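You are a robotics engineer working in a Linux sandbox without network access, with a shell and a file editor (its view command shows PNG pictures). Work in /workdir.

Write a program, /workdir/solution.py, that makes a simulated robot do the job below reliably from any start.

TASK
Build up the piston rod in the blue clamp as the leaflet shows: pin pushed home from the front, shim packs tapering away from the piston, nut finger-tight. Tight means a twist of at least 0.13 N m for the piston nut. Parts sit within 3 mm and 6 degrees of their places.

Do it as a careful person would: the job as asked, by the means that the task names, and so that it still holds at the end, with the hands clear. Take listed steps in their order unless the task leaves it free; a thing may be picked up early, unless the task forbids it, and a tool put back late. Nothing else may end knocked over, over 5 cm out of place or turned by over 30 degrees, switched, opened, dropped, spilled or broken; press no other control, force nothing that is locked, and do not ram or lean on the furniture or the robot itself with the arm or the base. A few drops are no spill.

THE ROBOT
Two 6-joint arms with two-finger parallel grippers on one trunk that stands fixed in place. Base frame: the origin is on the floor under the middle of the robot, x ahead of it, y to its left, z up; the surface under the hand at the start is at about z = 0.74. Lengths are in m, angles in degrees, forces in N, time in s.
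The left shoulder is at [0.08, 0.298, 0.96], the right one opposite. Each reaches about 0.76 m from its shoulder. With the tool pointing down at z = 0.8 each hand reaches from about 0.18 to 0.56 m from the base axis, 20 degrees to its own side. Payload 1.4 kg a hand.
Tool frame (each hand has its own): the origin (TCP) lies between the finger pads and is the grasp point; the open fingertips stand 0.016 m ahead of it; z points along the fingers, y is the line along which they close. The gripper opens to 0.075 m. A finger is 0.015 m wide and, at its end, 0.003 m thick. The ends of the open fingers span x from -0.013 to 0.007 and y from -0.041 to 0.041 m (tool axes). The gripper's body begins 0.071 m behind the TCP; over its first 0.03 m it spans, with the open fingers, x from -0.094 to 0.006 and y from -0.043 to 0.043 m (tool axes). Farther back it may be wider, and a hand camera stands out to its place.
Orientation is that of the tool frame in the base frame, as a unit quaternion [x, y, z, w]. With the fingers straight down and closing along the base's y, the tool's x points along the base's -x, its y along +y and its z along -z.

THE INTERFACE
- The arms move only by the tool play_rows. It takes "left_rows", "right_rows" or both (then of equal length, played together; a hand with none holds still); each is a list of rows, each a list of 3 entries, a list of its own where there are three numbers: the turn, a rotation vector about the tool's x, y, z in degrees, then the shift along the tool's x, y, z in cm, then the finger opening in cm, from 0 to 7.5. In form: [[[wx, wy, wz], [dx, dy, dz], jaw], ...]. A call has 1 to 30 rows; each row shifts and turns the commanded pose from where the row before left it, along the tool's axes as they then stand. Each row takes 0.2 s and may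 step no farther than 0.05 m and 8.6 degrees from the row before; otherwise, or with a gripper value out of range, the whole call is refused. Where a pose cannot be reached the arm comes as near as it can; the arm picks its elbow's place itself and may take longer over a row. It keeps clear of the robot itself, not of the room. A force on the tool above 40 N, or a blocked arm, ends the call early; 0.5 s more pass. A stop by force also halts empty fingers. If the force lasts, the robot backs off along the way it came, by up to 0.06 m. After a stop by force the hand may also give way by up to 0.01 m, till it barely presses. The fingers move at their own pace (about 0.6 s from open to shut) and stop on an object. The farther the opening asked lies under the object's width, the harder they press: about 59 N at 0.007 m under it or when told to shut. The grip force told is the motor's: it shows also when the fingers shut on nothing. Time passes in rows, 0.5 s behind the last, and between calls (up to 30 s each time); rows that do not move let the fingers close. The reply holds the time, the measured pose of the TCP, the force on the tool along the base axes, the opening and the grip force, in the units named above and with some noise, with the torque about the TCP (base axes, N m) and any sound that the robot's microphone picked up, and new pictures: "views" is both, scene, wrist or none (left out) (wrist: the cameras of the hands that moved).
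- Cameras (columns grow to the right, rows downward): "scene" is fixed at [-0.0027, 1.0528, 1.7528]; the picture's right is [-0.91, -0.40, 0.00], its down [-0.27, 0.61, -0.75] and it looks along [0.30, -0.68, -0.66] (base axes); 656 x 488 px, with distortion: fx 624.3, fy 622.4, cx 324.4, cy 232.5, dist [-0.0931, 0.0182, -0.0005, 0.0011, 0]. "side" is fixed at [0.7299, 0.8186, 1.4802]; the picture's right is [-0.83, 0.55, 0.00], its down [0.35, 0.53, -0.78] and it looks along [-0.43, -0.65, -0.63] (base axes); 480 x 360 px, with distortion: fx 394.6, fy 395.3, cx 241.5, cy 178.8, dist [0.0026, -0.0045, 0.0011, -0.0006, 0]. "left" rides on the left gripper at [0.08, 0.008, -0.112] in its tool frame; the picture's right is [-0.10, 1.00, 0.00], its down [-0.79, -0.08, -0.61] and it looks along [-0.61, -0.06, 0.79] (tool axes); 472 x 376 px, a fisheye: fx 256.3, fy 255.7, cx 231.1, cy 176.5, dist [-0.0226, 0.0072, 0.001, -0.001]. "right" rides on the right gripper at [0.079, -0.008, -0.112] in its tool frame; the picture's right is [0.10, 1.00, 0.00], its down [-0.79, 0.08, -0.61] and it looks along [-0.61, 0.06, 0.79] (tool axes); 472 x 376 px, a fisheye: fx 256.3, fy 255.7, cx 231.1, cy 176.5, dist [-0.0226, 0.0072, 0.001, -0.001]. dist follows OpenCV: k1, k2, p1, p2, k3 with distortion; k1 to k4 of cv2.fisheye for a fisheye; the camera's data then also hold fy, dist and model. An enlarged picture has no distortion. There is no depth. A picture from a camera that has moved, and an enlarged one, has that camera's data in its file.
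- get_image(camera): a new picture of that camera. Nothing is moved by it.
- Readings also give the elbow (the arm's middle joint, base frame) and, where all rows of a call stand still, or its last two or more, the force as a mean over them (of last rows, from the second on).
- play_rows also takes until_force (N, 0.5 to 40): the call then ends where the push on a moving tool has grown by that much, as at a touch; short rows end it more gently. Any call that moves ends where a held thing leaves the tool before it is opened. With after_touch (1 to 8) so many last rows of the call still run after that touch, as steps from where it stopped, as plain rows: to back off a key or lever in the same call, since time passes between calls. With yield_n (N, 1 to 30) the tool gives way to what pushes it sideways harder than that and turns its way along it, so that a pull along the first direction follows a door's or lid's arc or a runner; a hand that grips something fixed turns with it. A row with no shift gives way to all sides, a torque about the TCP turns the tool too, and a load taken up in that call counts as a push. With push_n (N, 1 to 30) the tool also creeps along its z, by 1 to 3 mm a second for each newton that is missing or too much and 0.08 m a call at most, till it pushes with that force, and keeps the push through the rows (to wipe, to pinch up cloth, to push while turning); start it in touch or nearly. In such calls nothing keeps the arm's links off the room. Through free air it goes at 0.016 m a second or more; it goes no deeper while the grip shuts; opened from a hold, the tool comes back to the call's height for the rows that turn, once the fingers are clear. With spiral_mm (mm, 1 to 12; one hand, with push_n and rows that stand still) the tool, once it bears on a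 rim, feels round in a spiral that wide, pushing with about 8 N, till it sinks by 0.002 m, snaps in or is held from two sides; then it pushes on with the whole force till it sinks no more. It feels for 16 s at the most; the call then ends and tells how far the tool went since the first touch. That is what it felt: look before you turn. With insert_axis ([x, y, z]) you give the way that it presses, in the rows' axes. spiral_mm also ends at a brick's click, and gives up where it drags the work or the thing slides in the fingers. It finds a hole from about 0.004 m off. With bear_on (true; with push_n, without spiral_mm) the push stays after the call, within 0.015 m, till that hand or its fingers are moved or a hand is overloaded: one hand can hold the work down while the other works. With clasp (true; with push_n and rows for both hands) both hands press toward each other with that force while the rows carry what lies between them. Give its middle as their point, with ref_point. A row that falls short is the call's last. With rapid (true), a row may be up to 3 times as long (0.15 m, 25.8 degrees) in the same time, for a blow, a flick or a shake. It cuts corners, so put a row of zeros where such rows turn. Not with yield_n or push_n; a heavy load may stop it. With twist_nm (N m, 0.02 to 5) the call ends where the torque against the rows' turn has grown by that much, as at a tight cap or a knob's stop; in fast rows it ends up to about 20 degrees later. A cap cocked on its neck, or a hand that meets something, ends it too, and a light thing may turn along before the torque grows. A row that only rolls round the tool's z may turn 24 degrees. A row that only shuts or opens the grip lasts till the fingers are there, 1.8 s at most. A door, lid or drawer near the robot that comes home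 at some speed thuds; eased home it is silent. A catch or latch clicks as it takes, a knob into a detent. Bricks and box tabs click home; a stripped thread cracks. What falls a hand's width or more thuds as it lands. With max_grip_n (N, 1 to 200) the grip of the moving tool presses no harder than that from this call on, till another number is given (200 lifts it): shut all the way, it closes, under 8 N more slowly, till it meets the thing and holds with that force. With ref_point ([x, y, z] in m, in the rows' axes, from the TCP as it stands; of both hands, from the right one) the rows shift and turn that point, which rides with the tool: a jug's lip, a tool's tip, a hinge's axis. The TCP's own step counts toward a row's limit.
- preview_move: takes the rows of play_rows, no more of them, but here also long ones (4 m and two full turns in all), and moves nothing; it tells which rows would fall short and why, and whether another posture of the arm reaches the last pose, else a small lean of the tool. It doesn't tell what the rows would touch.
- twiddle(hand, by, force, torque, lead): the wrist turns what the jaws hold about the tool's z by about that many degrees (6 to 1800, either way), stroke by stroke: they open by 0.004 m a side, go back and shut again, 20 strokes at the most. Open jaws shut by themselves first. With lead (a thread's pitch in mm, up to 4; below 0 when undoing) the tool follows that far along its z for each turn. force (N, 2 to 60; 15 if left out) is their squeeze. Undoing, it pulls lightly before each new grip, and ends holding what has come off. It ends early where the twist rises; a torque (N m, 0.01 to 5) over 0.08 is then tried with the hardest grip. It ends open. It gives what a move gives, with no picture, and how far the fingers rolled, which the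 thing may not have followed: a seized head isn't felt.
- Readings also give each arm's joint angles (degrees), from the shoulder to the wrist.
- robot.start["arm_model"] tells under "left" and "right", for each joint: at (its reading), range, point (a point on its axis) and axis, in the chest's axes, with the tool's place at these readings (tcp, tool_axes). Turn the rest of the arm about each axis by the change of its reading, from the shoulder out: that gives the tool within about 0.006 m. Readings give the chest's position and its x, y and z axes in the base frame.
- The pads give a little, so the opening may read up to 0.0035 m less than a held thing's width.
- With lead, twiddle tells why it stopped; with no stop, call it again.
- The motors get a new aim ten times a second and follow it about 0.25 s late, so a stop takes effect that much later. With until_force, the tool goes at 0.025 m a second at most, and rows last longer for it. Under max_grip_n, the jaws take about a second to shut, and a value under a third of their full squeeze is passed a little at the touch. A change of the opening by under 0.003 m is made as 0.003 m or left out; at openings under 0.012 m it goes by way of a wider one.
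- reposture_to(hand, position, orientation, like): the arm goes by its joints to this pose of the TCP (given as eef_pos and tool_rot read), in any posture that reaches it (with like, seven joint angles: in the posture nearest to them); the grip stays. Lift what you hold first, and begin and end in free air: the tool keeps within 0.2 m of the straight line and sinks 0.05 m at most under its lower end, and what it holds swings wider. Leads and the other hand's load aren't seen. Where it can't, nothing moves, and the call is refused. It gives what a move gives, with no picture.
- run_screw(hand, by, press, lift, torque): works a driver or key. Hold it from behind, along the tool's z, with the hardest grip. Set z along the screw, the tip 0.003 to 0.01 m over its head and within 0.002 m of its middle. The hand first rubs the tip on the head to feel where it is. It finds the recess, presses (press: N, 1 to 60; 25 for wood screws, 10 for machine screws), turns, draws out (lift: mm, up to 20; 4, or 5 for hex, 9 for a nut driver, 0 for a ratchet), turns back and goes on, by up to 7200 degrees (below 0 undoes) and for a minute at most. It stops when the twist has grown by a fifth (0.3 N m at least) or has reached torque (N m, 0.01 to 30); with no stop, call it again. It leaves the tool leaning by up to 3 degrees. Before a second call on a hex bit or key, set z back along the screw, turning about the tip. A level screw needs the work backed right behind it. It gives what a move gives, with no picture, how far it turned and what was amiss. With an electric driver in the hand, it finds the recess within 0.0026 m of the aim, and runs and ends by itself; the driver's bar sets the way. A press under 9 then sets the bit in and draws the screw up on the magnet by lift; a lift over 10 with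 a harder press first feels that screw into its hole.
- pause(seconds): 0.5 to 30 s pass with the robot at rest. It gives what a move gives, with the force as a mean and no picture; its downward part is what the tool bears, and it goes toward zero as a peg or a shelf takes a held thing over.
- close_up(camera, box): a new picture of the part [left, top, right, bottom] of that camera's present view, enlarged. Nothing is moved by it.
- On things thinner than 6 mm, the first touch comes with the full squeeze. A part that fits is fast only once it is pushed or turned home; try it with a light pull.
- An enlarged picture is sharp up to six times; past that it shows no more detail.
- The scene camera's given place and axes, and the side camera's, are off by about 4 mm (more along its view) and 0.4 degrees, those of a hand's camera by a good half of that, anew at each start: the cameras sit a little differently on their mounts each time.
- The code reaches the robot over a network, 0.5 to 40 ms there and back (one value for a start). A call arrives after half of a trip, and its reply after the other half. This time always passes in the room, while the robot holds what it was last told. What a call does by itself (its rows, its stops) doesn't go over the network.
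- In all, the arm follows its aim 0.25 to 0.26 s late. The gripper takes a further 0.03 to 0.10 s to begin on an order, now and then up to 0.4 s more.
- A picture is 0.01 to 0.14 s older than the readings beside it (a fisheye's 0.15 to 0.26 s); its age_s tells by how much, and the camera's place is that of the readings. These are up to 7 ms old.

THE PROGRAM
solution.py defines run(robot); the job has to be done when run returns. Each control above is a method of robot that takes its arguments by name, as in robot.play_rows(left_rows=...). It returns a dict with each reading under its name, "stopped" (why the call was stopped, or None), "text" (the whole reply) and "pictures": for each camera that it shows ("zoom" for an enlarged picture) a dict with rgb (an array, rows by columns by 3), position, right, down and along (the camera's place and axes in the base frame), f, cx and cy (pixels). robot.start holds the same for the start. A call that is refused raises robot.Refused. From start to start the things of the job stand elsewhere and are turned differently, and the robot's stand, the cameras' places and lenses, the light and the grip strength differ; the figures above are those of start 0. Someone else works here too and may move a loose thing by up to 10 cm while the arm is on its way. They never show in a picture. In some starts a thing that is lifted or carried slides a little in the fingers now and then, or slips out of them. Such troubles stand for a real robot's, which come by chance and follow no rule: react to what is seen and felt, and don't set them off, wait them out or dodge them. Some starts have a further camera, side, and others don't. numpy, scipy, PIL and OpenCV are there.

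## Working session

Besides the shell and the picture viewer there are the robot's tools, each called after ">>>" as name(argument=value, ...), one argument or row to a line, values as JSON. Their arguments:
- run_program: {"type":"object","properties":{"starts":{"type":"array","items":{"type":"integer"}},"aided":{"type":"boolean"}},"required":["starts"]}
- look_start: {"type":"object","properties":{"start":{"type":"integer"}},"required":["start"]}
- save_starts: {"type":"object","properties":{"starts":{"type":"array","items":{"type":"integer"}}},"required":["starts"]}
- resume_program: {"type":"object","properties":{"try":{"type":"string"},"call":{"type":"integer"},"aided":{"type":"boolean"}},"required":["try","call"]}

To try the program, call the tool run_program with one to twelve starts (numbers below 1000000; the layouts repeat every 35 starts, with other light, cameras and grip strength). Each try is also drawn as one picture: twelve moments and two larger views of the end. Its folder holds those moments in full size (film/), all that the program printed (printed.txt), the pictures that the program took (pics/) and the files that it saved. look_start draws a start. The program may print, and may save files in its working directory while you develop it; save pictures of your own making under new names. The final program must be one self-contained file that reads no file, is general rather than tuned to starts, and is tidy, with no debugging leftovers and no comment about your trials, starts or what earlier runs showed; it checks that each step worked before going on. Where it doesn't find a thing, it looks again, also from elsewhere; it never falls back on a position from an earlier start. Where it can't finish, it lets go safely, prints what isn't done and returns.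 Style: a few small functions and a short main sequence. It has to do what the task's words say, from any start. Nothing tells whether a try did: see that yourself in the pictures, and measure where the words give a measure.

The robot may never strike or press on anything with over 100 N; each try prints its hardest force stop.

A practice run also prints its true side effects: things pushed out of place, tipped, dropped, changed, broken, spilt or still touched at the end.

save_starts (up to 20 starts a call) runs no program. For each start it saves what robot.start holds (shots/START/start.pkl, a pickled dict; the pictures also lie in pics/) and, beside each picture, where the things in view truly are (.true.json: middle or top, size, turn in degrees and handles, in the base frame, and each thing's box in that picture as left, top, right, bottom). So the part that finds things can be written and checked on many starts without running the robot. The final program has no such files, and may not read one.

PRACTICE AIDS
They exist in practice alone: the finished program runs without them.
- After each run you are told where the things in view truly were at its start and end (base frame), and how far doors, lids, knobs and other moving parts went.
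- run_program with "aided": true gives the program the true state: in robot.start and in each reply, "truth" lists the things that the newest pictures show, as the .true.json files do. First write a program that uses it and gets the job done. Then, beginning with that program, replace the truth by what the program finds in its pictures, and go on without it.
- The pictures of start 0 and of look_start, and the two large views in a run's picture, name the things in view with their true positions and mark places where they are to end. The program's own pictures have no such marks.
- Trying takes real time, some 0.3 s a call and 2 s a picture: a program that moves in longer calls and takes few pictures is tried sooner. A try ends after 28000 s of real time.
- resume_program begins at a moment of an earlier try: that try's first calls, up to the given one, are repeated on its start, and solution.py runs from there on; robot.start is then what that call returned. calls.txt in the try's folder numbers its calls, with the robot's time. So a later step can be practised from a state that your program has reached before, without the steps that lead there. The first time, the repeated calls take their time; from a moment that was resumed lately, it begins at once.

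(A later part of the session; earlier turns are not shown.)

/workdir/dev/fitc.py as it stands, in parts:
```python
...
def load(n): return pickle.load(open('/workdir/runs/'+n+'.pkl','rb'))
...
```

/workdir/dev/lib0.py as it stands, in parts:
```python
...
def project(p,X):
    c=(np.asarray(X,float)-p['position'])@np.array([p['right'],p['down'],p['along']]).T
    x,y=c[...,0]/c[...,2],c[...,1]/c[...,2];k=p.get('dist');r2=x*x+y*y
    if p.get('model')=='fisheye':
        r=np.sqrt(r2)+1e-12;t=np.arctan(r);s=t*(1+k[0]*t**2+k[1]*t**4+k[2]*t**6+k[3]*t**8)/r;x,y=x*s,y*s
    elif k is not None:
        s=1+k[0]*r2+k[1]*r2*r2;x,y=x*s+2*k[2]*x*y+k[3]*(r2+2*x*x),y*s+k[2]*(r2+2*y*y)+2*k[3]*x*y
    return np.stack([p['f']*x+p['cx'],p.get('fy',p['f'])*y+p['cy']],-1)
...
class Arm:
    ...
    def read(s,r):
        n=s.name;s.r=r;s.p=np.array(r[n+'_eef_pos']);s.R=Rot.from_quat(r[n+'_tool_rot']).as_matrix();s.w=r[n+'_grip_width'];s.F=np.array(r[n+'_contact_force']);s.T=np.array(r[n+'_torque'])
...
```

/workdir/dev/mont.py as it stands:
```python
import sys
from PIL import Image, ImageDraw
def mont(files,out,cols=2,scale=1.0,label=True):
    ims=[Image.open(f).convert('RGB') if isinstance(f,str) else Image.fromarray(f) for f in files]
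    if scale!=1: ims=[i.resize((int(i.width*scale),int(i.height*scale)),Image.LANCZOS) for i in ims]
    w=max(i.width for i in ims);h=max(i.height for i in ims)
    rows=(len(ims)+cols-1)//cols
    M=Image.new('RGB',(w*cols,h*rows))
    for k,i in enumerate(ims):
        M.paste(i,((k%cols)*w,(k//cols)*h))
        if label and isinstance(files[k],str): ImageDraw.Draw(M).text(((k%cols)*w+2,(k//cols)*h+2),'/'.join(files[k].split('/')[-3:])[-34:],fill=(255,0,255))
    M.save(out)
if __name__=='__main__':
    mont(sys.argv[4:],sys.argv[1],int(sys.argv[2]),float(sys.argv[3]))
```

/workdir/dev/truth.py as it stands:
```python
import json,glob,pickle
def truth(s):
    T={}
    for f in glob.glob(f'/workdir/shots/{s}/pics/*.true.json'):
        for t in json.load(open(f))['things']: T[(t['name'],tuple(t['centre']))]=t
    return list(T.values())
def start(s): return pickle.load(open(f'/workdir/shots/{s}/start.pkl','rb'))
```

```bash
cd /workdir; ls runs; grep -h -E 'clamp|STOP|TEXT|UNREA' runs/0{07,08,09,10}*/printed.txt | cut -c1-200; cd dev; cat > grip.py <<'E'
from fitc import *
from mont import mont
import glob
d=glob.glob('/workdir/runs/007_*')[0].split('/')[-1]
ims=[]
for n,ax in(('y',0),('x',1)):
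    P,R,w=load(d+'/pose_'+n)
    for f,res,c in(('side_',.0007,-.1),('tip_',.00022,-.03)):
        p=load(d+'/'+f+n);g=(np.arange(500)-250)*res;U,V=np.meshgrid(g,g)
        uv=project(p,P+U[...,None]*R[:,ax]+(V[...,None]+c)*R[:,2]).astype(np.float32);im=cv2.remap(p['rgb'],uv[...,0],uv[...,1],1)
        im=(255*(im/255)**.6).astype(np.uint8);st=.05 if res>.0005 else .01
        for k in range(-20,20):
            a=int(250+k*st/res);b=int(250+(k*st-c)/res);col=(255,0,0) if k==0 else (255,255,0)
            if 0<=a<500:im[::4,a]=col
            if 0<=b<500:im[b,::4]=col
        ims.append(im)
mont(ims,'../tmp/a.jpg',2)
E
python3 grip.py
```

```text
003_start0
004_start0
005_start0
006_start0
007_start0
007_start1
007_start10
007_start16
clamp [0.474 0.076 0.785]
UNREACHABLE [0.3999 0.1997 1.1617] [-17.9562  32.1157  13.77   110.1925   7.4863 -16.3681]
UNREACHABLE [0.3464 0.0541 1.0665] [-42.2338  21.473   58.0441  85.4008  13.2907 -40.4666]
clamp [ 0.434 -0.06   0.785]
clamp [0.566 0.026 0.785]
clamp [0.524 0.09  0.785]
UNREACHABLE [0.5195 0.1597 1.0438] [-23.7647  41.7182  34.6585  89.673    4.4495  90.6499]
UNREACHABLE [0.5195 0.1597 1.0538] [-17.5372  51.5104  13.77    95.5801   5.9154 -16.5391]grep: runs/008*/printed.txt: No such file or directory
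grep: runs/009*/printed.txt: No such file or directory
grep: runs/010*/printed.txt: No such file or directory
Traceback (most recent call last):
  File "/workdir/dev/grip.py", line 7, in <module>
    P,R,w=load(d+'/pose_'+n)
          ~~~~^^^^^^^^^^^^^^
  File "/workdir/dev/fitc.py", line 4, in load
    def load(n): return pickle.load(open('/workdir/runs/'+n+'.pkl','rb'))
                                    ~~~~^^^^^^^^^^^^^^^^^^^^^^^^^^^^^^^^
FileNotFoundError: [Errno 2] No such file or directory: '/workdir/runs/007_start1/pose_y.pkl'
```

```bash
cd /workdir
cd dev; sed -i "s/^d=glob.*/d='007_start0'/" grip.py; python3 grip.py
```

```text
(no output)
```

View /workdir/tmp/a.jpg

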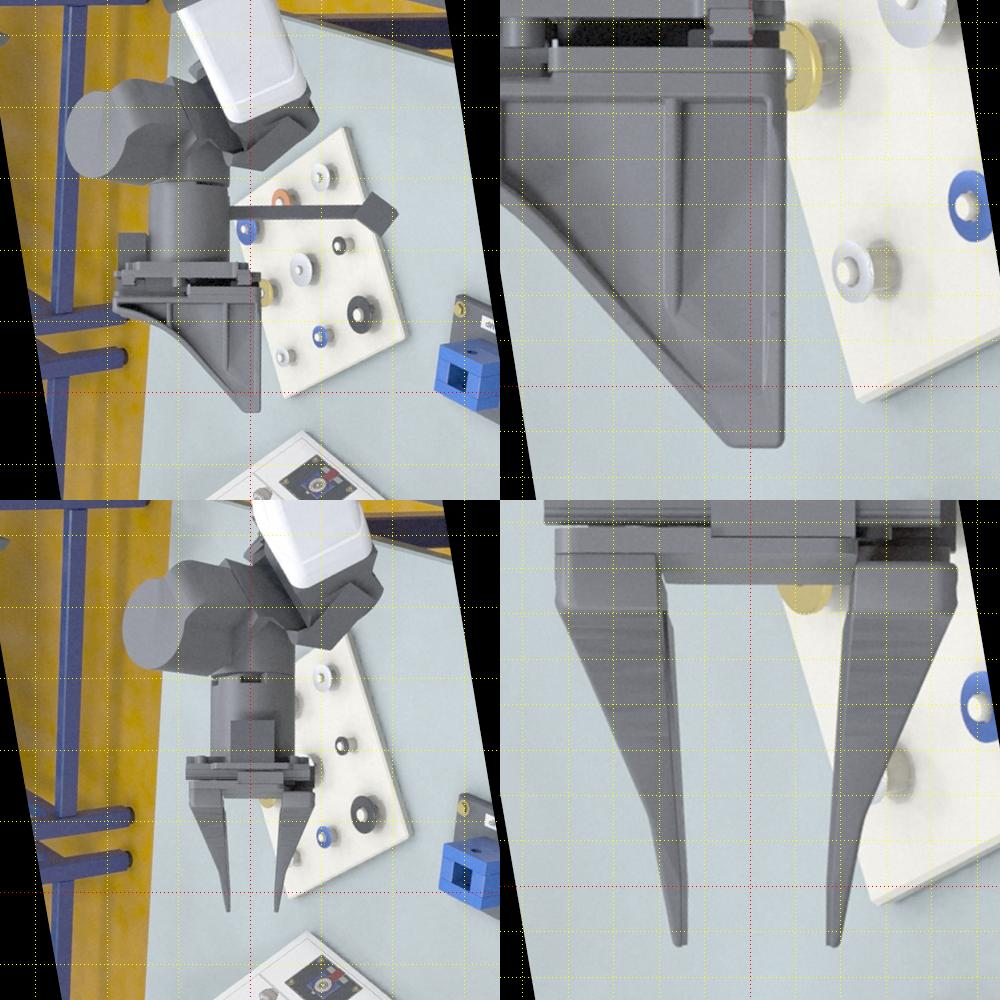

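```bash
cd /workdir
mkdir -p dev/src; cd dev/src; cat > a_core.py <<'E'
"""Builds up the valved piston rod in the blue clamp."""
import itertools

import cv2
import numpy as np
from scipy.optimize import least_squares

TABLE = 0.74
EX, EY, UP = np.eye(3)
norm = np.linalg.norm


class Trouble(Exception):
    """A step could not be done."""


# ---------------------------------------------------------------- geometry

def unit(v):
    return v / norm(v, axis=-1, keepdims=True)


def turn(vector):
    """Rotation matrix of a rotation vector in degrees."""
    return cv2.Rodrigues(np.radians(np.asarray(vector, float)))[0]


def turn_of(R):
    """Rotation vector, in degrees, of a rotation matrix."""
    sine = np.array([R[2, 1] - R[1, 2], R[0, 2] - R[2, 0], R[1, 0] - R[0, 1]]) / 2
    return np.degrees(sine / (norm(sine) + 1e-15) * np.arctan2(norm(sine), (np.trace(R) - 1) / 2))


def bearing(v):
    return np.degrees(np.arctan2(v[1], v[0]))


def level(p, z):
    return np.array([p[0], p[1], z])


class Pose:
    """A rigid placement; calling it maps points, @ chains placements."""

    def __init__(self, p=(0, 0, 0), R=np.eye(3)):
        self.p, self.R = np.array(p, float), R

    def __call__(self, points):
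        return np.asarray(points, float) @ self.R.T + self.p

    def __matmul__(self, other):
        return Pose(self(other.p), self.R @ other.R)

    def __add__(self, shift):
        return Pose(self.p + shift, self.R)

    @property
    def inv(self):
        return Pose(-self.R.T @ self.p, self.R.T)


def attitude(heading, lean, bank=0):
    """Fingers leaning from straight down toward a heading, hand camera underneath."""
    return turn(UP * heading) @ turn(EX * bank) @ turn(EY * -lean) @ np.diag([-1.0, 1, -1])


# -------------------------------------------------------------- kinematics

UPPER, FORE, WRIST, HAND, OFFSET, BEND = 0.264, 0.2522, 0.074, 0.1663, 0.044, 13.77
LOW, HIGH = np.array([[-140, -85, 30, -85, -85, -114], [140, 115, 172, 85, 85, 114]])


def shoulder(side):
    return np.array([0.06, 0.3 * side, 0.96])


def joints_for(side, tool):
    w = tool([-OFFSET, 0, -HAND]) - shoulder(side)
    back = turn(UP * -bearing(w))
    (u, _, v), (x, _, z) = back @ w, (back @ tool.R).T
    pitch = np.arctan2(z[0], -z[2])
    x0 = np.array([-np.cos(pitch), 0, -np.sin(pitch)])
    u, v = u - 0.02 - WRIST * np.sin(pitch), v + WRIST * np.cos(pitch)
    d = np.hypot(u, v)
    elbow, rise = np.degrees(np.arccos(np.clip(
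        [(UPPER ** 2 + FORE ** 2 - d * d) / (2 * UPPER * FORE),
         (UPPER ** 2 + d * d - FORE ** 2) / (2 * UPPER * d)], -1, 1)))
    rise += bearing((u, v))
    return np.array([bearing(w), 90 - rise, 180 + BEND - elbow,
                     rise + elbow - 90 - BEND - np.degrees(pitch),
                     np.degrees(np.arcsin(z[1])), bearing((x @ x0, x @ np.cross(z, x0)))])


def chain(side, q):
    """The tool's pose, and the shoulder, elbow and the two wrist points."""
    upper, fore, pitch, swing, roll = np.radians(
        [90 - q[1], 90 + BEND - q[1] - q[2], 180 - q[1] - q[2] - q[3], q[4], q[5]])
    base = Pose(shoulder(side), turn(UP * q[0]))
    points = base(np.cumsum([[0.02, 0, 0], [UPPER * np.cos(upper), 0, UPPER * np.sin(upper)],
                             [FORE * np.cos(fore), 0, FORE * np.sin(fore)],
                             [WRIST * np.sin(pitch), 0, -WRIST * np.cos(pitch)]], 0))
    s, c = np.sin(pitch), np.cos(pitch)
    z = np.array([s * np.cos(swing), np.sin(swing), -c * np.cos(swing)])
    x0, y0 = np.array([-c, 0, -s]), np.array([-s * np.sin(swing), np.cos(swing), c * np.sin(swing)])
    R = base.R @ np.array([x0 * np.cos(roll) + y0 * np.sin(roll), y0 * np.cos(roll) - x0 * np.sin(roll), z]).T
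    return Pose(points[3] + R @ [OFFSET, 0, HAND], R), points


E
cat > b_see.py <<'E'
# ------------------------------------------------------------------ vision

def camera_pose(picture):
    u, _, v = np.linalg.svd(np.array([picture["right"], picture["down"], picture["along"]]).T)
    return Pose(picture["position"], u @ v)


class View:
    """A picture with its lens and the place that it was taken from."""

    def __init__(self, picture, pose=None):
        self.lens, self.rgb, self.pose = picture, picture["rgb"], pose or camera_pose(picture)
        self.soft = cv2.GaussianBlur(np.sqrt(self.rgb.astype(np.float32) + 4), (0, 0), 0.9)

    def project(self, points):
        lens, c = self.lens, self.pose.inv(points)
        xy = c[..., :2] / np.maximum(c[..., 2:], 1e-3)
        r, k = norm(xy, axis=-1, keepdims=True) + 1e-9, lens.get("dist")
        if lens.get("model") == "fisheye":
            t = np.arctan(r)
            xy = xy * t * np.polyval([*k[::-1], 1], t * t) / r
        elif k is not None:
            xy = xy * np.polyval([k[1], k[0], 1], np.minimum(r, 1) ** 2)
        return xy * [lens["f"], lens.get("fy", lens["f"])] + [lens["cx"], lens["cy"]]

    def on_plane(self, pixel, z):
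        """Where a pixel of an enlarged picture meets a level plane."""
        ray = self.pose.R @ [pixel[0] - self.lens["cx"], pixel[1] - self.lens["cy"], self.lens["f"]]
        return self.pose.p + ray * (z - self.pose.p[2]) / ray[2]

    def inside(self, pixels, margin=3):
        return ((pixels > margin) & (pixels < np.array(self.rgb.shape[1::-1]) - 1 - margin)).all(-1)

    def colours(self, points):
        return sample(self.rgb, self.project(points)).astype(np.float32)


def sample(image, pixels):
    grid = pixels.reshape(-1, pixels.shape[-2], 2).astype(np.float32)
    values = cv2.remap(image, grid, None, cv2.INTER_LINEAR, borderMode=cv2.BORDER_REPLICATE)
    return values.reshape(*pixels.shape[:-1], *image.shape[2:])


# Outlines are arrays of rows [point, tangent].

def line(a, b, n=10):
    a, b = np.array(a, float), np.array(b, float)
    return np.hstack([a + (b - a) * np.linspace(0.08, 0.92, n)[:, None], np.tile(unit(b - a), (n, 1))])


def circle(centre, radius, n=32, axes=(EX, EY)):
    a = (np.arange(n)[:, None] + 0.5) * 2 * np.pi / n
    return np.hstack([centre + radius * (np.cos(a) * axes[0] + np.sin(a) * axes[1]),
                      np.cos(a) * axes[1] - np.sin(a) * axes[0]])


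def polygon(corners, z, n=10):
    return np.vstack([line(level(a, z), level(b, z), n) for a, b in zip(corners, np.roll(corners, 1, 0))])


def oblong(a, b):
    return np.array([[a, b], [-a, b], [-a, -b], [a, -b]])


def prism(corners, low, high, eye, n=10):
    """The visible edges of an upright prism with anticlockwise corners."""
    ahead = np.roll(corners, -1, 0)
    seen = ((ahead - corners)[:, ::-1] * [1, -1] * (eye[:2] - corners)).sum(1) > 0
    edges = [polygon(corners, high, n)]
    edges += [line(level(a, low), level(b, low), n) for a, b in zip(corners[seen], ahead[seen])]
    edges += [line(level(a, low), level(a, high), n) for a in corners[seen | np.roll(seen, 1)]]
    return np.vstack(edges)


def flanks(radius, low, high, eye, n=10):
    """The two silhouette lines of an upright cylinder."""
    if norm(eye[:2]) < 1.5 * radius:
        return np.zeros((0, 6))
    away = np.degrees(np.arccos(radius / norm(eye[:2])))
    feet = [turn(UP * (bearing(eye) + s * away)) @ EX * radius for s in (1, -1)]
    return np.vstack([line(level(f, low), level(f, high), n) for f in feet])


def near_side(outline, eye):
    return outline[(outline[:, :2] * (eye - outline[:, :3])[:, :2]).sum(1) > 0]


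def unhidden(outline, eye, corner, opposite):
    """The part of an outline that a box does not hide."""
    start, way = outline[:, :3], eye - outline[:, :3] + 1e-12
    a, b = (np.array(corner) + 4e-4 - start) / way, (np.array(opposite) - 4e-4 - start) / way
    return outline[np.maximum(np.minimum(a, b).max(1), 0) > np.maximum(a, b).min(1)]


def traced(view, shape, pose):
    """The points of a shape's outline, their pixels and their normals in the picture."""
    outline = shape(pose.inv(view.pose.p))
    points = pose(outline[:, :3])
    pixels = view.project(points)
    normals = unit(view.project(points + 1e-4 * outline[:, 3:] @ pose.R.T) - pixels + 1e-9)[:, ::-1] * [1, -1]
    keep = view.inside(pixels)
    return points[keep], pixels[keep], normals[keep]


def contrast(view, pixels, normals):
    return norm(sample(view.soft, pixels + normals) - sample(view.soft, pixels - normals), axis=-1)


def search(view, shape, poses, reach):
    """Of these poses, shifted across the view by up to reach, the one that lies best on edges."""
    best = (-1, poses[0])
    for pose in poses:
        points, pixels, normals = traced(view, shape, pose)
        if len(points) < 12:
            continue
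        scale = view.lens["f"] / view.pose.inv(points.mean(0))[2]
        step = max(1.5, reach * scale / 22)
        shifts = np.array(list(itertools.product(np.arange(-22, 23) * step, repeat=2)))
        shifts = shifts[norm(shifts, axis=1) <= reach * scale]
        spots, across = pixels + shifts[:, None], normals * step * 0.8
        edge = contrast(view, spots, across) - contrast(view, spots, across[:, ::-1] * [1, -1])
        scores = np.tanh(edge / 0.8).mean(1)
        if scores.max() > best[0]:
            best = scores.max(), pose + view.pose.R[:, :2] @ shifts[scores.argmax()] / scale
    return best[1]


def fit(view, shape, pose, spread, reach=5.0, prior=None):
    """Moves a shape onto the picture's edges. spread is the doubt about its turn (degrees) and
    its place (m) along its own axes. Gives the pose and the share of the outline that was met."""
    prior, share, stiff = prior or pose, 0.0, np.diag(1.0 / np.square(spread))
    for window in np.geomspace(reach, 1.6, 7):
        points, pixels, normals = traced(view, shape, pose)
        if len(points) < 12:
            return pose, 0.0
        steps = np.arange(-np.ceil(window) - 2, np.ceil(window) + 2.1, 0.5)
        edge = contrast(view, pixels[:, None] + steps[:, None] * normals[:, None], normals[:, None] * 0.7)
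        left, middle, right = edge[:, :-2], edge[:, 1:-1], edge[:, 2:]
        merit = (middle > left) * (middle >= right) * np.sqrt(middle) * np.exp(-0.5 * (steps[1:-1] / window) ** 2)
        at = np.arange(len(points)), merit.argmax(1)
        gap = steps[1:-1][at[1]] + 0.25 * (left - right)[at] / np.minimum((left - 2 * middle + right)[at], -1e-6)
        trust = np.clip((middle[at] - 0.12) / 0.4, 0, 1) * (merit[at] > 0)
        moves = [np.cross(axis, points - pose.p) * np.pi / 180 for axis in pose.R.T] + list(pose.R.T)
        J = np.array([((view.project(points + 1e-5 * m) - pixels) * normals).sum(1) * 1e5 for m in moves]).T
        home, x = prior.inv @ pose, np.zeros(6)
        for _ in range(5):
            weighted = J.T * (trust / (1 + ((gap - J @ x) / (0.4 * window)) ** 2) ** 2)
            x = np.linalg.solve(weighted @ J + stiff, weighted @ gap - stiff @ np.r_[turn_of(home.R), home.p])
        pose = pose @ Pose(x[3:], turn(x[:3]))
        share = np.mean((trust > 0.3) & (abs(gap - J @ x) < 1.3))
    return pose, share


def blob(mask):
    """The middle and the area of a mask's largest patch."""
    count, _, stats, middles = cv2.connectedComponentsWithStats(mask.astype(np.uint8))
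    k = 1 + stats[1:, 4].argmax() if count > 1 else 0
    return middles[k], stats[k, 4] * (count > 1)


def is_blue(rgb):
    r, g, b = np.moveaxis(rgb.astype(float), -1, 0)
    return (b > 1.55 * r + 6) & (b > 1.3 * g + 4)


def is_red(rgb):
    r, g, b = np.moveaxis(rgb.astype(float), -1, 0)
    return (r > 1.7 * g + 6) & (r > 1.5 * b + 6)


E
cat > c_shapes.py <<'E'
# ------------------------------------------------------------------ shapes

BLOCK, POCKET = np.array([0.022, 0.028, 0.060]), np.array([0.0105, 0.0125])
PIN_HEIGHT = 0.046


def clamp_shape(eye):
    """The clamp, from the middle of its foot; the pin goes in along x."""
    edges = [circle(level(bolt, 0.011), 0.00745, 16) for bolt in oblong(0.039, 0.059)]
    edges += [prism(oblong(0.05, 0.07), 0, 0.0095, eye), prism(oblong(*BLOCK[:2] - 2e-4), 0.01, BLOCK[2], eye),
              polygon(oblong(*POCKET), BLOCK[2], 6), circle([-BLOCK[0], 0, PIN_HEIGHT], 0.0049, 12, (EY, UP))]
    return unhidden(np.vstack(edges), eye, BLOCK * [-1, -1, 0], BLOCK)


def see_clamp(view, guess):
    """The clamp's pose in an enlarged picture, or None."""
    middle, area = blob(is_blue(view.rgb))
    if area < 500:
        return None
    guess = guess + (view.on_plane(middle, TABLE + 0.04) - guess(UP * 0.04))
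    toward, pivot = unit(guess.p - view.pose.p), Pose(UP * 0.04)
    tries = [guess @ pivot @ Pose(guess.R.T @ toward * far, turn(guess.R.T @ toward * roll)) @ pivot.inv
             for far in (-0.02, -0.01, 0, 0.01, 0.02) for roll in (-5, -2.5, 0, 2.5, 5)]
    pose = search(view, clamp_shape, tries, 0.006)
    for reach in (9, 4):
        pose, share = fit(view, clamp_shape, pose, [5] * 3 + [0.02] * 3, reach)
    return pose if share > 0.55 else None


E
cd ..; cat > dv.py <<'E'
import glob,pickle,sys,time
from PIL import Image
exec(''.join(open(f).read() for f in sorted(glob.glob('/workdir/dev/src/*.py'))))
from mont import mont
np.set_printoptions(precision=4,suppress=True,linewidth=200)
def load(n): return pickle.load(open(n if n.startswith('/') else '/workdir/runs/'+n+'.pkl','rb'))
def drawn(view,*pairs):
    im=(255*(view.rgb/255)**.75).astype(np.uint8)
    for k,(shape,pose) in enumerate(pairs):
        for u in traced(view,shape,pose)[1]:cv2.circle(im,(int(u[0]*16),int(u[1]*16)),15,[(255,0,0),(0,255,0),(255,255,0)][k%3],-1,shift=4)
    return im
E
cat > cal1.py <<'E'
from dv import *
out={};bad=[]
for s,C in((0,[.474,.076]),(1,[.434,-.06]),(10,[.566,.026]),(16,[.524,.09])):
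    for side,n in((1,'left'),(-1,'right')):
        obs=[];t=time.time()
        for k in range(22):
            p=load(f'007_start{s}/{n}{k:02}');v=View(p);P=see_clamp(v,Pose(level(C,TABLE)))
            if P is None: bad.append(p['rgb']);continue
            obs.append((Pose(p['tp'],p['tR']),v.pose,P,fit(v,clamp_shape,P,[5]*3+[.02]*3,2)[1]))
        A=np.array([np.r_[turn_of(o[2].R),(o[2].p-level(C,TABLE))*1000,o[3]] for o in obs])
        print(s,n,len(obs),A.mean(0).round(1),A.std(0).round(1),round(time.time()-t))
        out[s,side]=[[(x.p,x.R) for x in o[:3]] for o in obs]
pickle.dump(out,open('cal1.pkl','wb'))
if bad:mont(bad[:20],'../tmp/a.jpg',5,.45)
E
python3 cal1.py
```

```text
0 left 20 [-0.9 -0.2 -0.1  7.4 -3.1  4.   0.8] [0.2 0.4 0.3 2.8 2.1 0.9 0.1] 3
0 right 12 [ -2.8   1.6  -1.8   6.3 -12.8  -9.    0.8] [0.3 1.2 0.3 4.8 5.2 4.4 0.1] 4
1 left 20 [ -3.3  -0.3   4.   -5.6 -16.8   6.1   0.8] [0.9 0.8 0.3 3.8 3.5 2.4 0.1] 4
1 right 21 [ 2.9  0.1 -0.2 -7.7  0.9  4.7  0.8] [0.4 0.8 0.5 4.7 3.4 4.9 0. ] 4
10 left 19 [ 2.3  0.9 -3.2 15.2  2.9 -1.8  0.8] [0.6 0.8 0.4 4.3 2.9 2.8 0.1] 4
10 right 19 [ 1.1 -2.4  2.1 17.  18.4 14.   0.8] [0.5 1.1 0.4 3.9 3.3 3.4 0.1] 3
16 left 18 [-1.3  1.9  1.5  2.  -7.5  0.7  0.8] [0.3 0.2 0.3 2.4 2.4 2.1 0.1] 4
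16 right 18 [ -0.1   1.6   2.1  -0.5 -12.6  -1.5   0.7] [1.3 0.5 0.3 2.6 3.9 5.4 0.1] 4
```

```bash
cd /workdir/dev; cat > cal2.py <<'E'
from dv import *
D=pickle.load(open('cal1.pkl','rb'))
def levers(side,q):
    tool,pts=chain(side,q);out=turn(UP*q[0])@EX;cg=tool([-OFFSET,0,-.12])
    return np.array([0,(cg-pts[0])@out+(pts[1]-pts[0])@out,(cg-pts[1])@out,(cg-pts[2])@out,tool.R[2,2]*0+np.cross(cg-pts[3],-UP)@np.cross(tool.R[:,2],np.cross(out,UP))/np.cos(np.radians(q[4])),0])
def model(side,q,x,use):
    dq=x[:6]*use[0]+levers(side,q)*x[6:12]*use[1]+x[30:36]*use[4]*(q-[0,30,90,40,0,0])/100
    t=chain(side,q+dq)[0]
    return Pose(x[18:21]*.001*use[3]+shoulder(side),turn(x[21:24]*use[3]))@Pose(-shoulder(side))@t@Pose(x[12:15]*.001*use[2],turn(x[15:18]*use[2]))
for use in([1,0,0,0,0],[1,0,1,0,0],[1,1,1,0,0],[1,1,1,1,0],[1,1,1,1,1]):
  print(use)
  for (s,side),obs in D.items():
    obs=[[Pose(*a) for a in o] for o in obs];Q=[joints_for(side,o[0]) for o in obs];rel=[o[0].inv@o[2] for o in obs];C0=np.mean([o[2].p for o in obs],0)
    def res(x):
        C=Pose([C0[0]+x[24]*.001,C0[1]+x[25]*.001,TABLE],turn(UP*x[26]));r=[]
        for q,m in zip(Q,rel):
            e=C.inv@model(side,q,x,use)@m;r.append(np.r_[e(UP*.03)*1000-UP*30,turn_of(e.R)*4])
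        return np.r_[np.ravel(r),x*np.r_[[.1]*6,[.1]*6,[.2]*3,[1]*3,[.1]*3,[.2]*3,.01,.01,.01,0,0,0,[.3]*6]]
    x=least_squares(res,np.zeros(36),loss='soft_l1').x;r=res(x)[:-36].reshape(-1,6)
    print(s,side,np.sqrt((r**2).mean(0)).round(1),*([x[:6].round(1),x[7:11].round(1),x[12:18].round(1),x[18:24].round(1),(C0[:2]*1000+x[24:26]).round(0),x[26].round(1)] if use[4]==0 and use[1] else []))
E
python3 cal2.py
```

```text
[1, 0, 0, 0, 0]
0 1 [2.4 2.2 0.7 0.9 1.4 1.2]
0 -1 [1.6 2.  0.9 1.  2.2 0.8]
1 1 [1.3 0.7 0.8 1.1 2.2 1.3]
1 -1 [1.8 1.  0.7 1.1 1.7 0.9]
10 1 [1.5 1.6 0.7 0.9 2.6 0.7]
10 -1 [1.7 1.8 1.3 1.2 3.2 1.2]
16 1 [0.9 0.7 0.6 0.9 0.9 0.7]
16 -1 [1.2 1.4 0.7 2.2 1.1 0.7]
[1, 0, 1, 0, 0]
0 1 [0.7 1.  0.8 0.9 1.4 1.2]
0 -1 [1.  0.8 0.7 0.8 2.2 0.7]
1 1 [0.8 0.6 0.8 0.9 2.  1.4]
1 -1 [1.2 0.9 0.6 0.9 1.8 1. ]
10 1 [0.8 0.8 0.6 0.9 2.6 0.7]
10 -1 [1.  0.8 0.7 0.9 3.1 1. ]
16 1 [0.5 0.7 0.5 0.8 0.6 0.7]
16 -1 [0.9 1.  0.6 2.3 1.1 0.7]
[1, 1, 1, 0, 0]
0 1 [0.6 1.  0.8 0.9 1.3 1.2] [-0.3  0.   0.5  0.1  0.7 -0.2] [ 0.   0.   2.3 -2.7] [ 1.6  2.9  1.5 -0.1 -0.1 -0.1] [-0. -0. -0.  0.  0. -0.] [478.  78.] -0.0
0 -1 [0.9 0.9 0.6 0.8 2.  0.8] [-0.6  0.4 -1.  -3.1  1.9 -2. ] [-0.   2.3  1.  -9.7] [-2.3 -1.  -1.  -0.1 -0.3  0. ] [ 0.  0.  0.  0.  0. -0.] [494.  84.] 0.1
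1 1 [0.9 0.6 0.6 0.9 1.7 1.3] [-0.3  1.1 -0.9  1.6  0.9  4.1] [ -0.3   0.2   6.  -12.6] [-1.9 -0.5  2.  -0.2  0.1  0.1] [-0. -0. -0.  0. -0.  0.] [426. -70.] 0.1
1 -1 [0.8 0.9 0.6 1.  1.6 1. ] [ 0.6 -0.1  0.3  1.  -2.3 -0.4] [ 0.3  0.5  6.1 -1.9] [-0.6  1.6  0.7  0.1 -0.1 -0.1] [-0. -0.  0.  0. -0.  0.] [422. -72.] 0.5
10 1 [0.8 0.9 0.6 0.9 2.6 0.7] [ 0.  -0.1  0.3 -1.9 -0.3 -3.3] [ 0.6 -0.6  4.4 -3.6] [ 0.2  2.4 -1.1  0.1 -0.1 -0.1] [-0.  0.  0. -0.  0.  0.] [588.  25.] -0.3
10 -1 [0.8 0.8 0.6 0.8 2.8 1. ] [ 0.2 -0.2  1.   1.8 -0.7  2.3] [  0.8  -2.3   8.9 -10.1] [ 2.   0.8  1.5 -0.3  0.1 -0. ] [ 0. -0. -0.  0.  0.  0.] [569.  33.] 0.3
16 1 [0.4 0.6 0.4 0.7 0.6 0.7] [-0.4 -0.4 -0.3 -1.6  1.7  1.4] [ 0.7  2.4 -0.7 -7.8] [-0.4 -1.6  2.4 -0.1  0.2  0.1] [ 0. -0.  0. -0. -0.  0.] [537.  83.] 0.1
16 -1 [0.9 1.  0.7 2.  1.  0.6] [ 0.5 -0.4 -0.8 -1.9 -1.4  1.9] [  0.7   3.2   1.  -11.4] [-1.2  0.4  1.1 -0.  -0.2  0. ] [-0. -0. -0.  0.  0. -0.] [536.  82.] 0.5
[1, 1, 1, 1, 0]
0 1 [0.5 0.9 0.5 0.8 1.3 1. ] [-0.2  0.4  0.6  0.1  0.2 -0.4] [ 0.3 -0.1  4.5 -7.4] [ 1.4  3.1  1.2 -0.  -0.1 -0.1] [ 0.  -0.1 -0.8  0.2 -0.8 -0.1] [478.  78.] 0.1
0 -1 [0.8 0.6 0.5 0.6 1.9 0.7] [-0.5 -0.6 -1.1 -3.4  2.2 -1.7] [-0.   4.1 -2.9 -2.4] [-2.2 -1.1 -1.3 -0.2 -0.2  0. ] [-0.1 -0.2  2.2 -1.   0.5 -0.1] [494.  83.] -0.1
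1 1 [0.9 0.6 0.5 0.8 1.5 1.3] [-0.3 -0.2 -1.1  1.7  0.6  3.9] [ 0.2  0.6  8.5 -2.7] [-2.1 -0.3  2.3 -0.2  0.1  0. ] [ 0.  -0.1  0.8  1.   0.4 -0.1] [425. -70.] 0.1
1 -1 [0.6 0.6 0.3 0.5 1.6 0.7] [ 0.6  0.2 -0.   1.5 -2.   0. ] [  0.7   0.7   7.4 -12.2] [-1.1  1.3  0.3  0.1 -0.  -0. ] [ 0.   0.1 -3.6 -0.  -1.   0.1] [422. -71.] 0.3
10 1 [0.6 0.6 0.4 0.8 2.6 0.4] [ 0.   0.7 -0.2 -1.9 -0.8 -3.7] [ 0.1  0.9  4.1 -6.3] [-0.1  2.8 -0.9  0.1 -0.1 -0.1] [-0.1  0.   1.4  0.4 -0.7  0. ] [588.  25.] -0.0
10 -1 [0.6 0.7 0.5 0.7 2.9 1. ] [ 0.2 -0.2  0.9  2.2 -0.4  2.6] [ 0.7 -3.   8.7 -7.4] [ 1.9  0.4  0.9 -0.4  0.1  0. ] [ 0.1  0.1 -2.2 -0.4 -0.3  0.1] [569.  33.] 0.2
16 1 [0.4 0.6 0.4 0.7 0.6 0.7] [-0.4 -0.9  0.  -1.5  1.6  1.3] [ 0.8  1.6 -0.2 -4.6] [-0.4 -1.6  1.7 -0.1  0.1  0.1] [-0.1 -0.  -1.1  0.2  0.2 -0.1] [536.  83.] 0.1
16 -1 [0.8 1.  0.6 1.6 1.  0.6] [ 0.4 -2.5  0.3 -1.6 -1.2  2. ] [ 1.6  0.9 -1.5 -3.9] [-1.5  0.2 -1.1 -0.1 -0.   0. ] [-0.1 -0.  -5.3 -0.8  0.4  0.1] [534.  80.] 0.5
[1, 1, 1, 1, 1]
0 1 [0.5 0.9 0.5 0.8 1.2 0.9]
0 -1 [0.8 0.6 0.4 0.7 1.9 0.7]
1 1 [0.9 0.6 0.4 0.8 1.5 1.1]
1 -1 [0.6 0.6 0.3 0.6 1.6 0.7]
10 1 [0.5 0.6 0.4 0.7 2.6 0.4]
10 -1 [0.7 0.7 0.5 0.7 2.9 0.9]
16 1 [0.5 0.6 0.4 0.7 0.6 0.7]
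16 -1 [0.7 0.9 0.6 1.5 1.  0.6]
```

View /workdir/tmp/a.jpg

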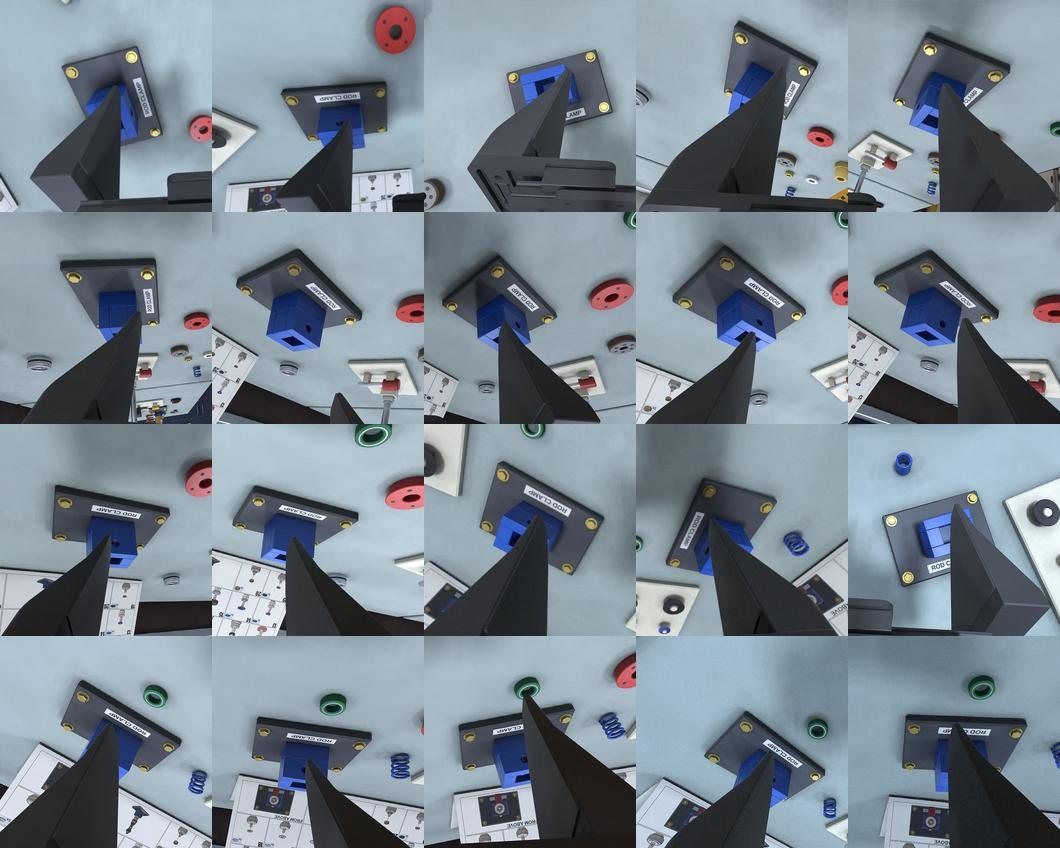

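```bash
cd /workdir; ls -la . dev dev/src; ls runs
```

```text
.:
total 48
drwxr-xr-x  8 agent agent 4096 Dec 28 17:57 .
drwxr-xr-x 22 root  root  4096 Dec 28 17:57 ..
drwxr-xr-x  3 agent agent 4096 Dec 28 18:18 dev
drwxr-xr-x  2 agent agent 4096 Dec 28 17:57 pics
drwxr-xr-x 10 agent agent 4096 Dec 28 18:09 runs
drwxr-xr-x 39 agent agent 4096 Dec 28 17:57 shots
-rw-r--r--  1 agent agent 8446 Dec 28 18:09 solution.py
drwxr-xr-x  3 agent agent 4096 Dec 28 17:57 start0
drwxr-xr-x  2 agent agent 4096 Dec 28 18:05 tmp

dev:
total 156
drwxr-xr-x 3 agent agent  4096 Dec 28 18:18 .
drwxr-xr-x 8 agent agent  4096 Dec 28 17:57 ..
-rw-r--r-- 1 agent agent  3851 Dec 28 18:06 bund.py
-rw-r--r-- 1 agent agent 77638 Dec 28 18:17 cal1.pkl
-rw-r--r-- 1 agent agent   777 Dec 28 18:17 cal1.py
-rw-r--r-- 1 agent agent  1523 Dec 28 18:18 cal2.py
-rw-r--r-- 1 agent agent  1805 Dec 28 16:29 clamps.json
-rw-r--r-- 1 agent agent   585 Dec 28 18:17 dv.py
-rw-r--r-- 1 agent agent  1300 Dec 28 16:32 e1.py
-rw-r--r-- 1 agent agent  2004 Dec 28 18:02 e2.py
-rw-r--r-- 1 agent agent  2985 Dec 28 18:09 e3.py
-rw-r--r-- 1 agent agent  1754 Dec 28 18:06 fitc.py
-rw-r--r-- 1 agent agent   730 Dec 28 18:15 grip.py
-rw-r--r-- 1 agent agent  1972 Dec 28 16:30 kin.py
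-rw-r--r-- 1 agent agent  1425 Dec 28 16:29 lay.py
-rw-r--r-- 1 agent agent  5461 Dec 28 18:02 lib0.py
-rw-r--r-- 1 agent agent   771 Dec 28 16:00 mont.py
-rw-r--r-- 1 agent agent   499 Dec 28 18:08 ortho.py
drwxr-xr-x 2 agent agent  4096 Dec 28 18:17 src
-rw-r--r-- 1 agent agent   299 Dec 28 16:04 truth.py

dev/src:
total 24
drwxr-xr-x 2 agent agent 4096 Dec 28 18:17 .
drwxr-xr-x 3 agent agent 4096 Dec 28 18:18 ..
-rw-r--r-- 1 agent agent 3711 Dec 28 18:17 a_core.py
-rw-r--r-- 1 agent agent 7648 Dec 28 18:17 b_see.py
-rw-r--r-- 1 agent agent 1360 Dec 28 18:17 c_shapes.py
003_start0
004_start0
005_start0
006_start0
007_start0
007_start1
007_start10
007_start16
```

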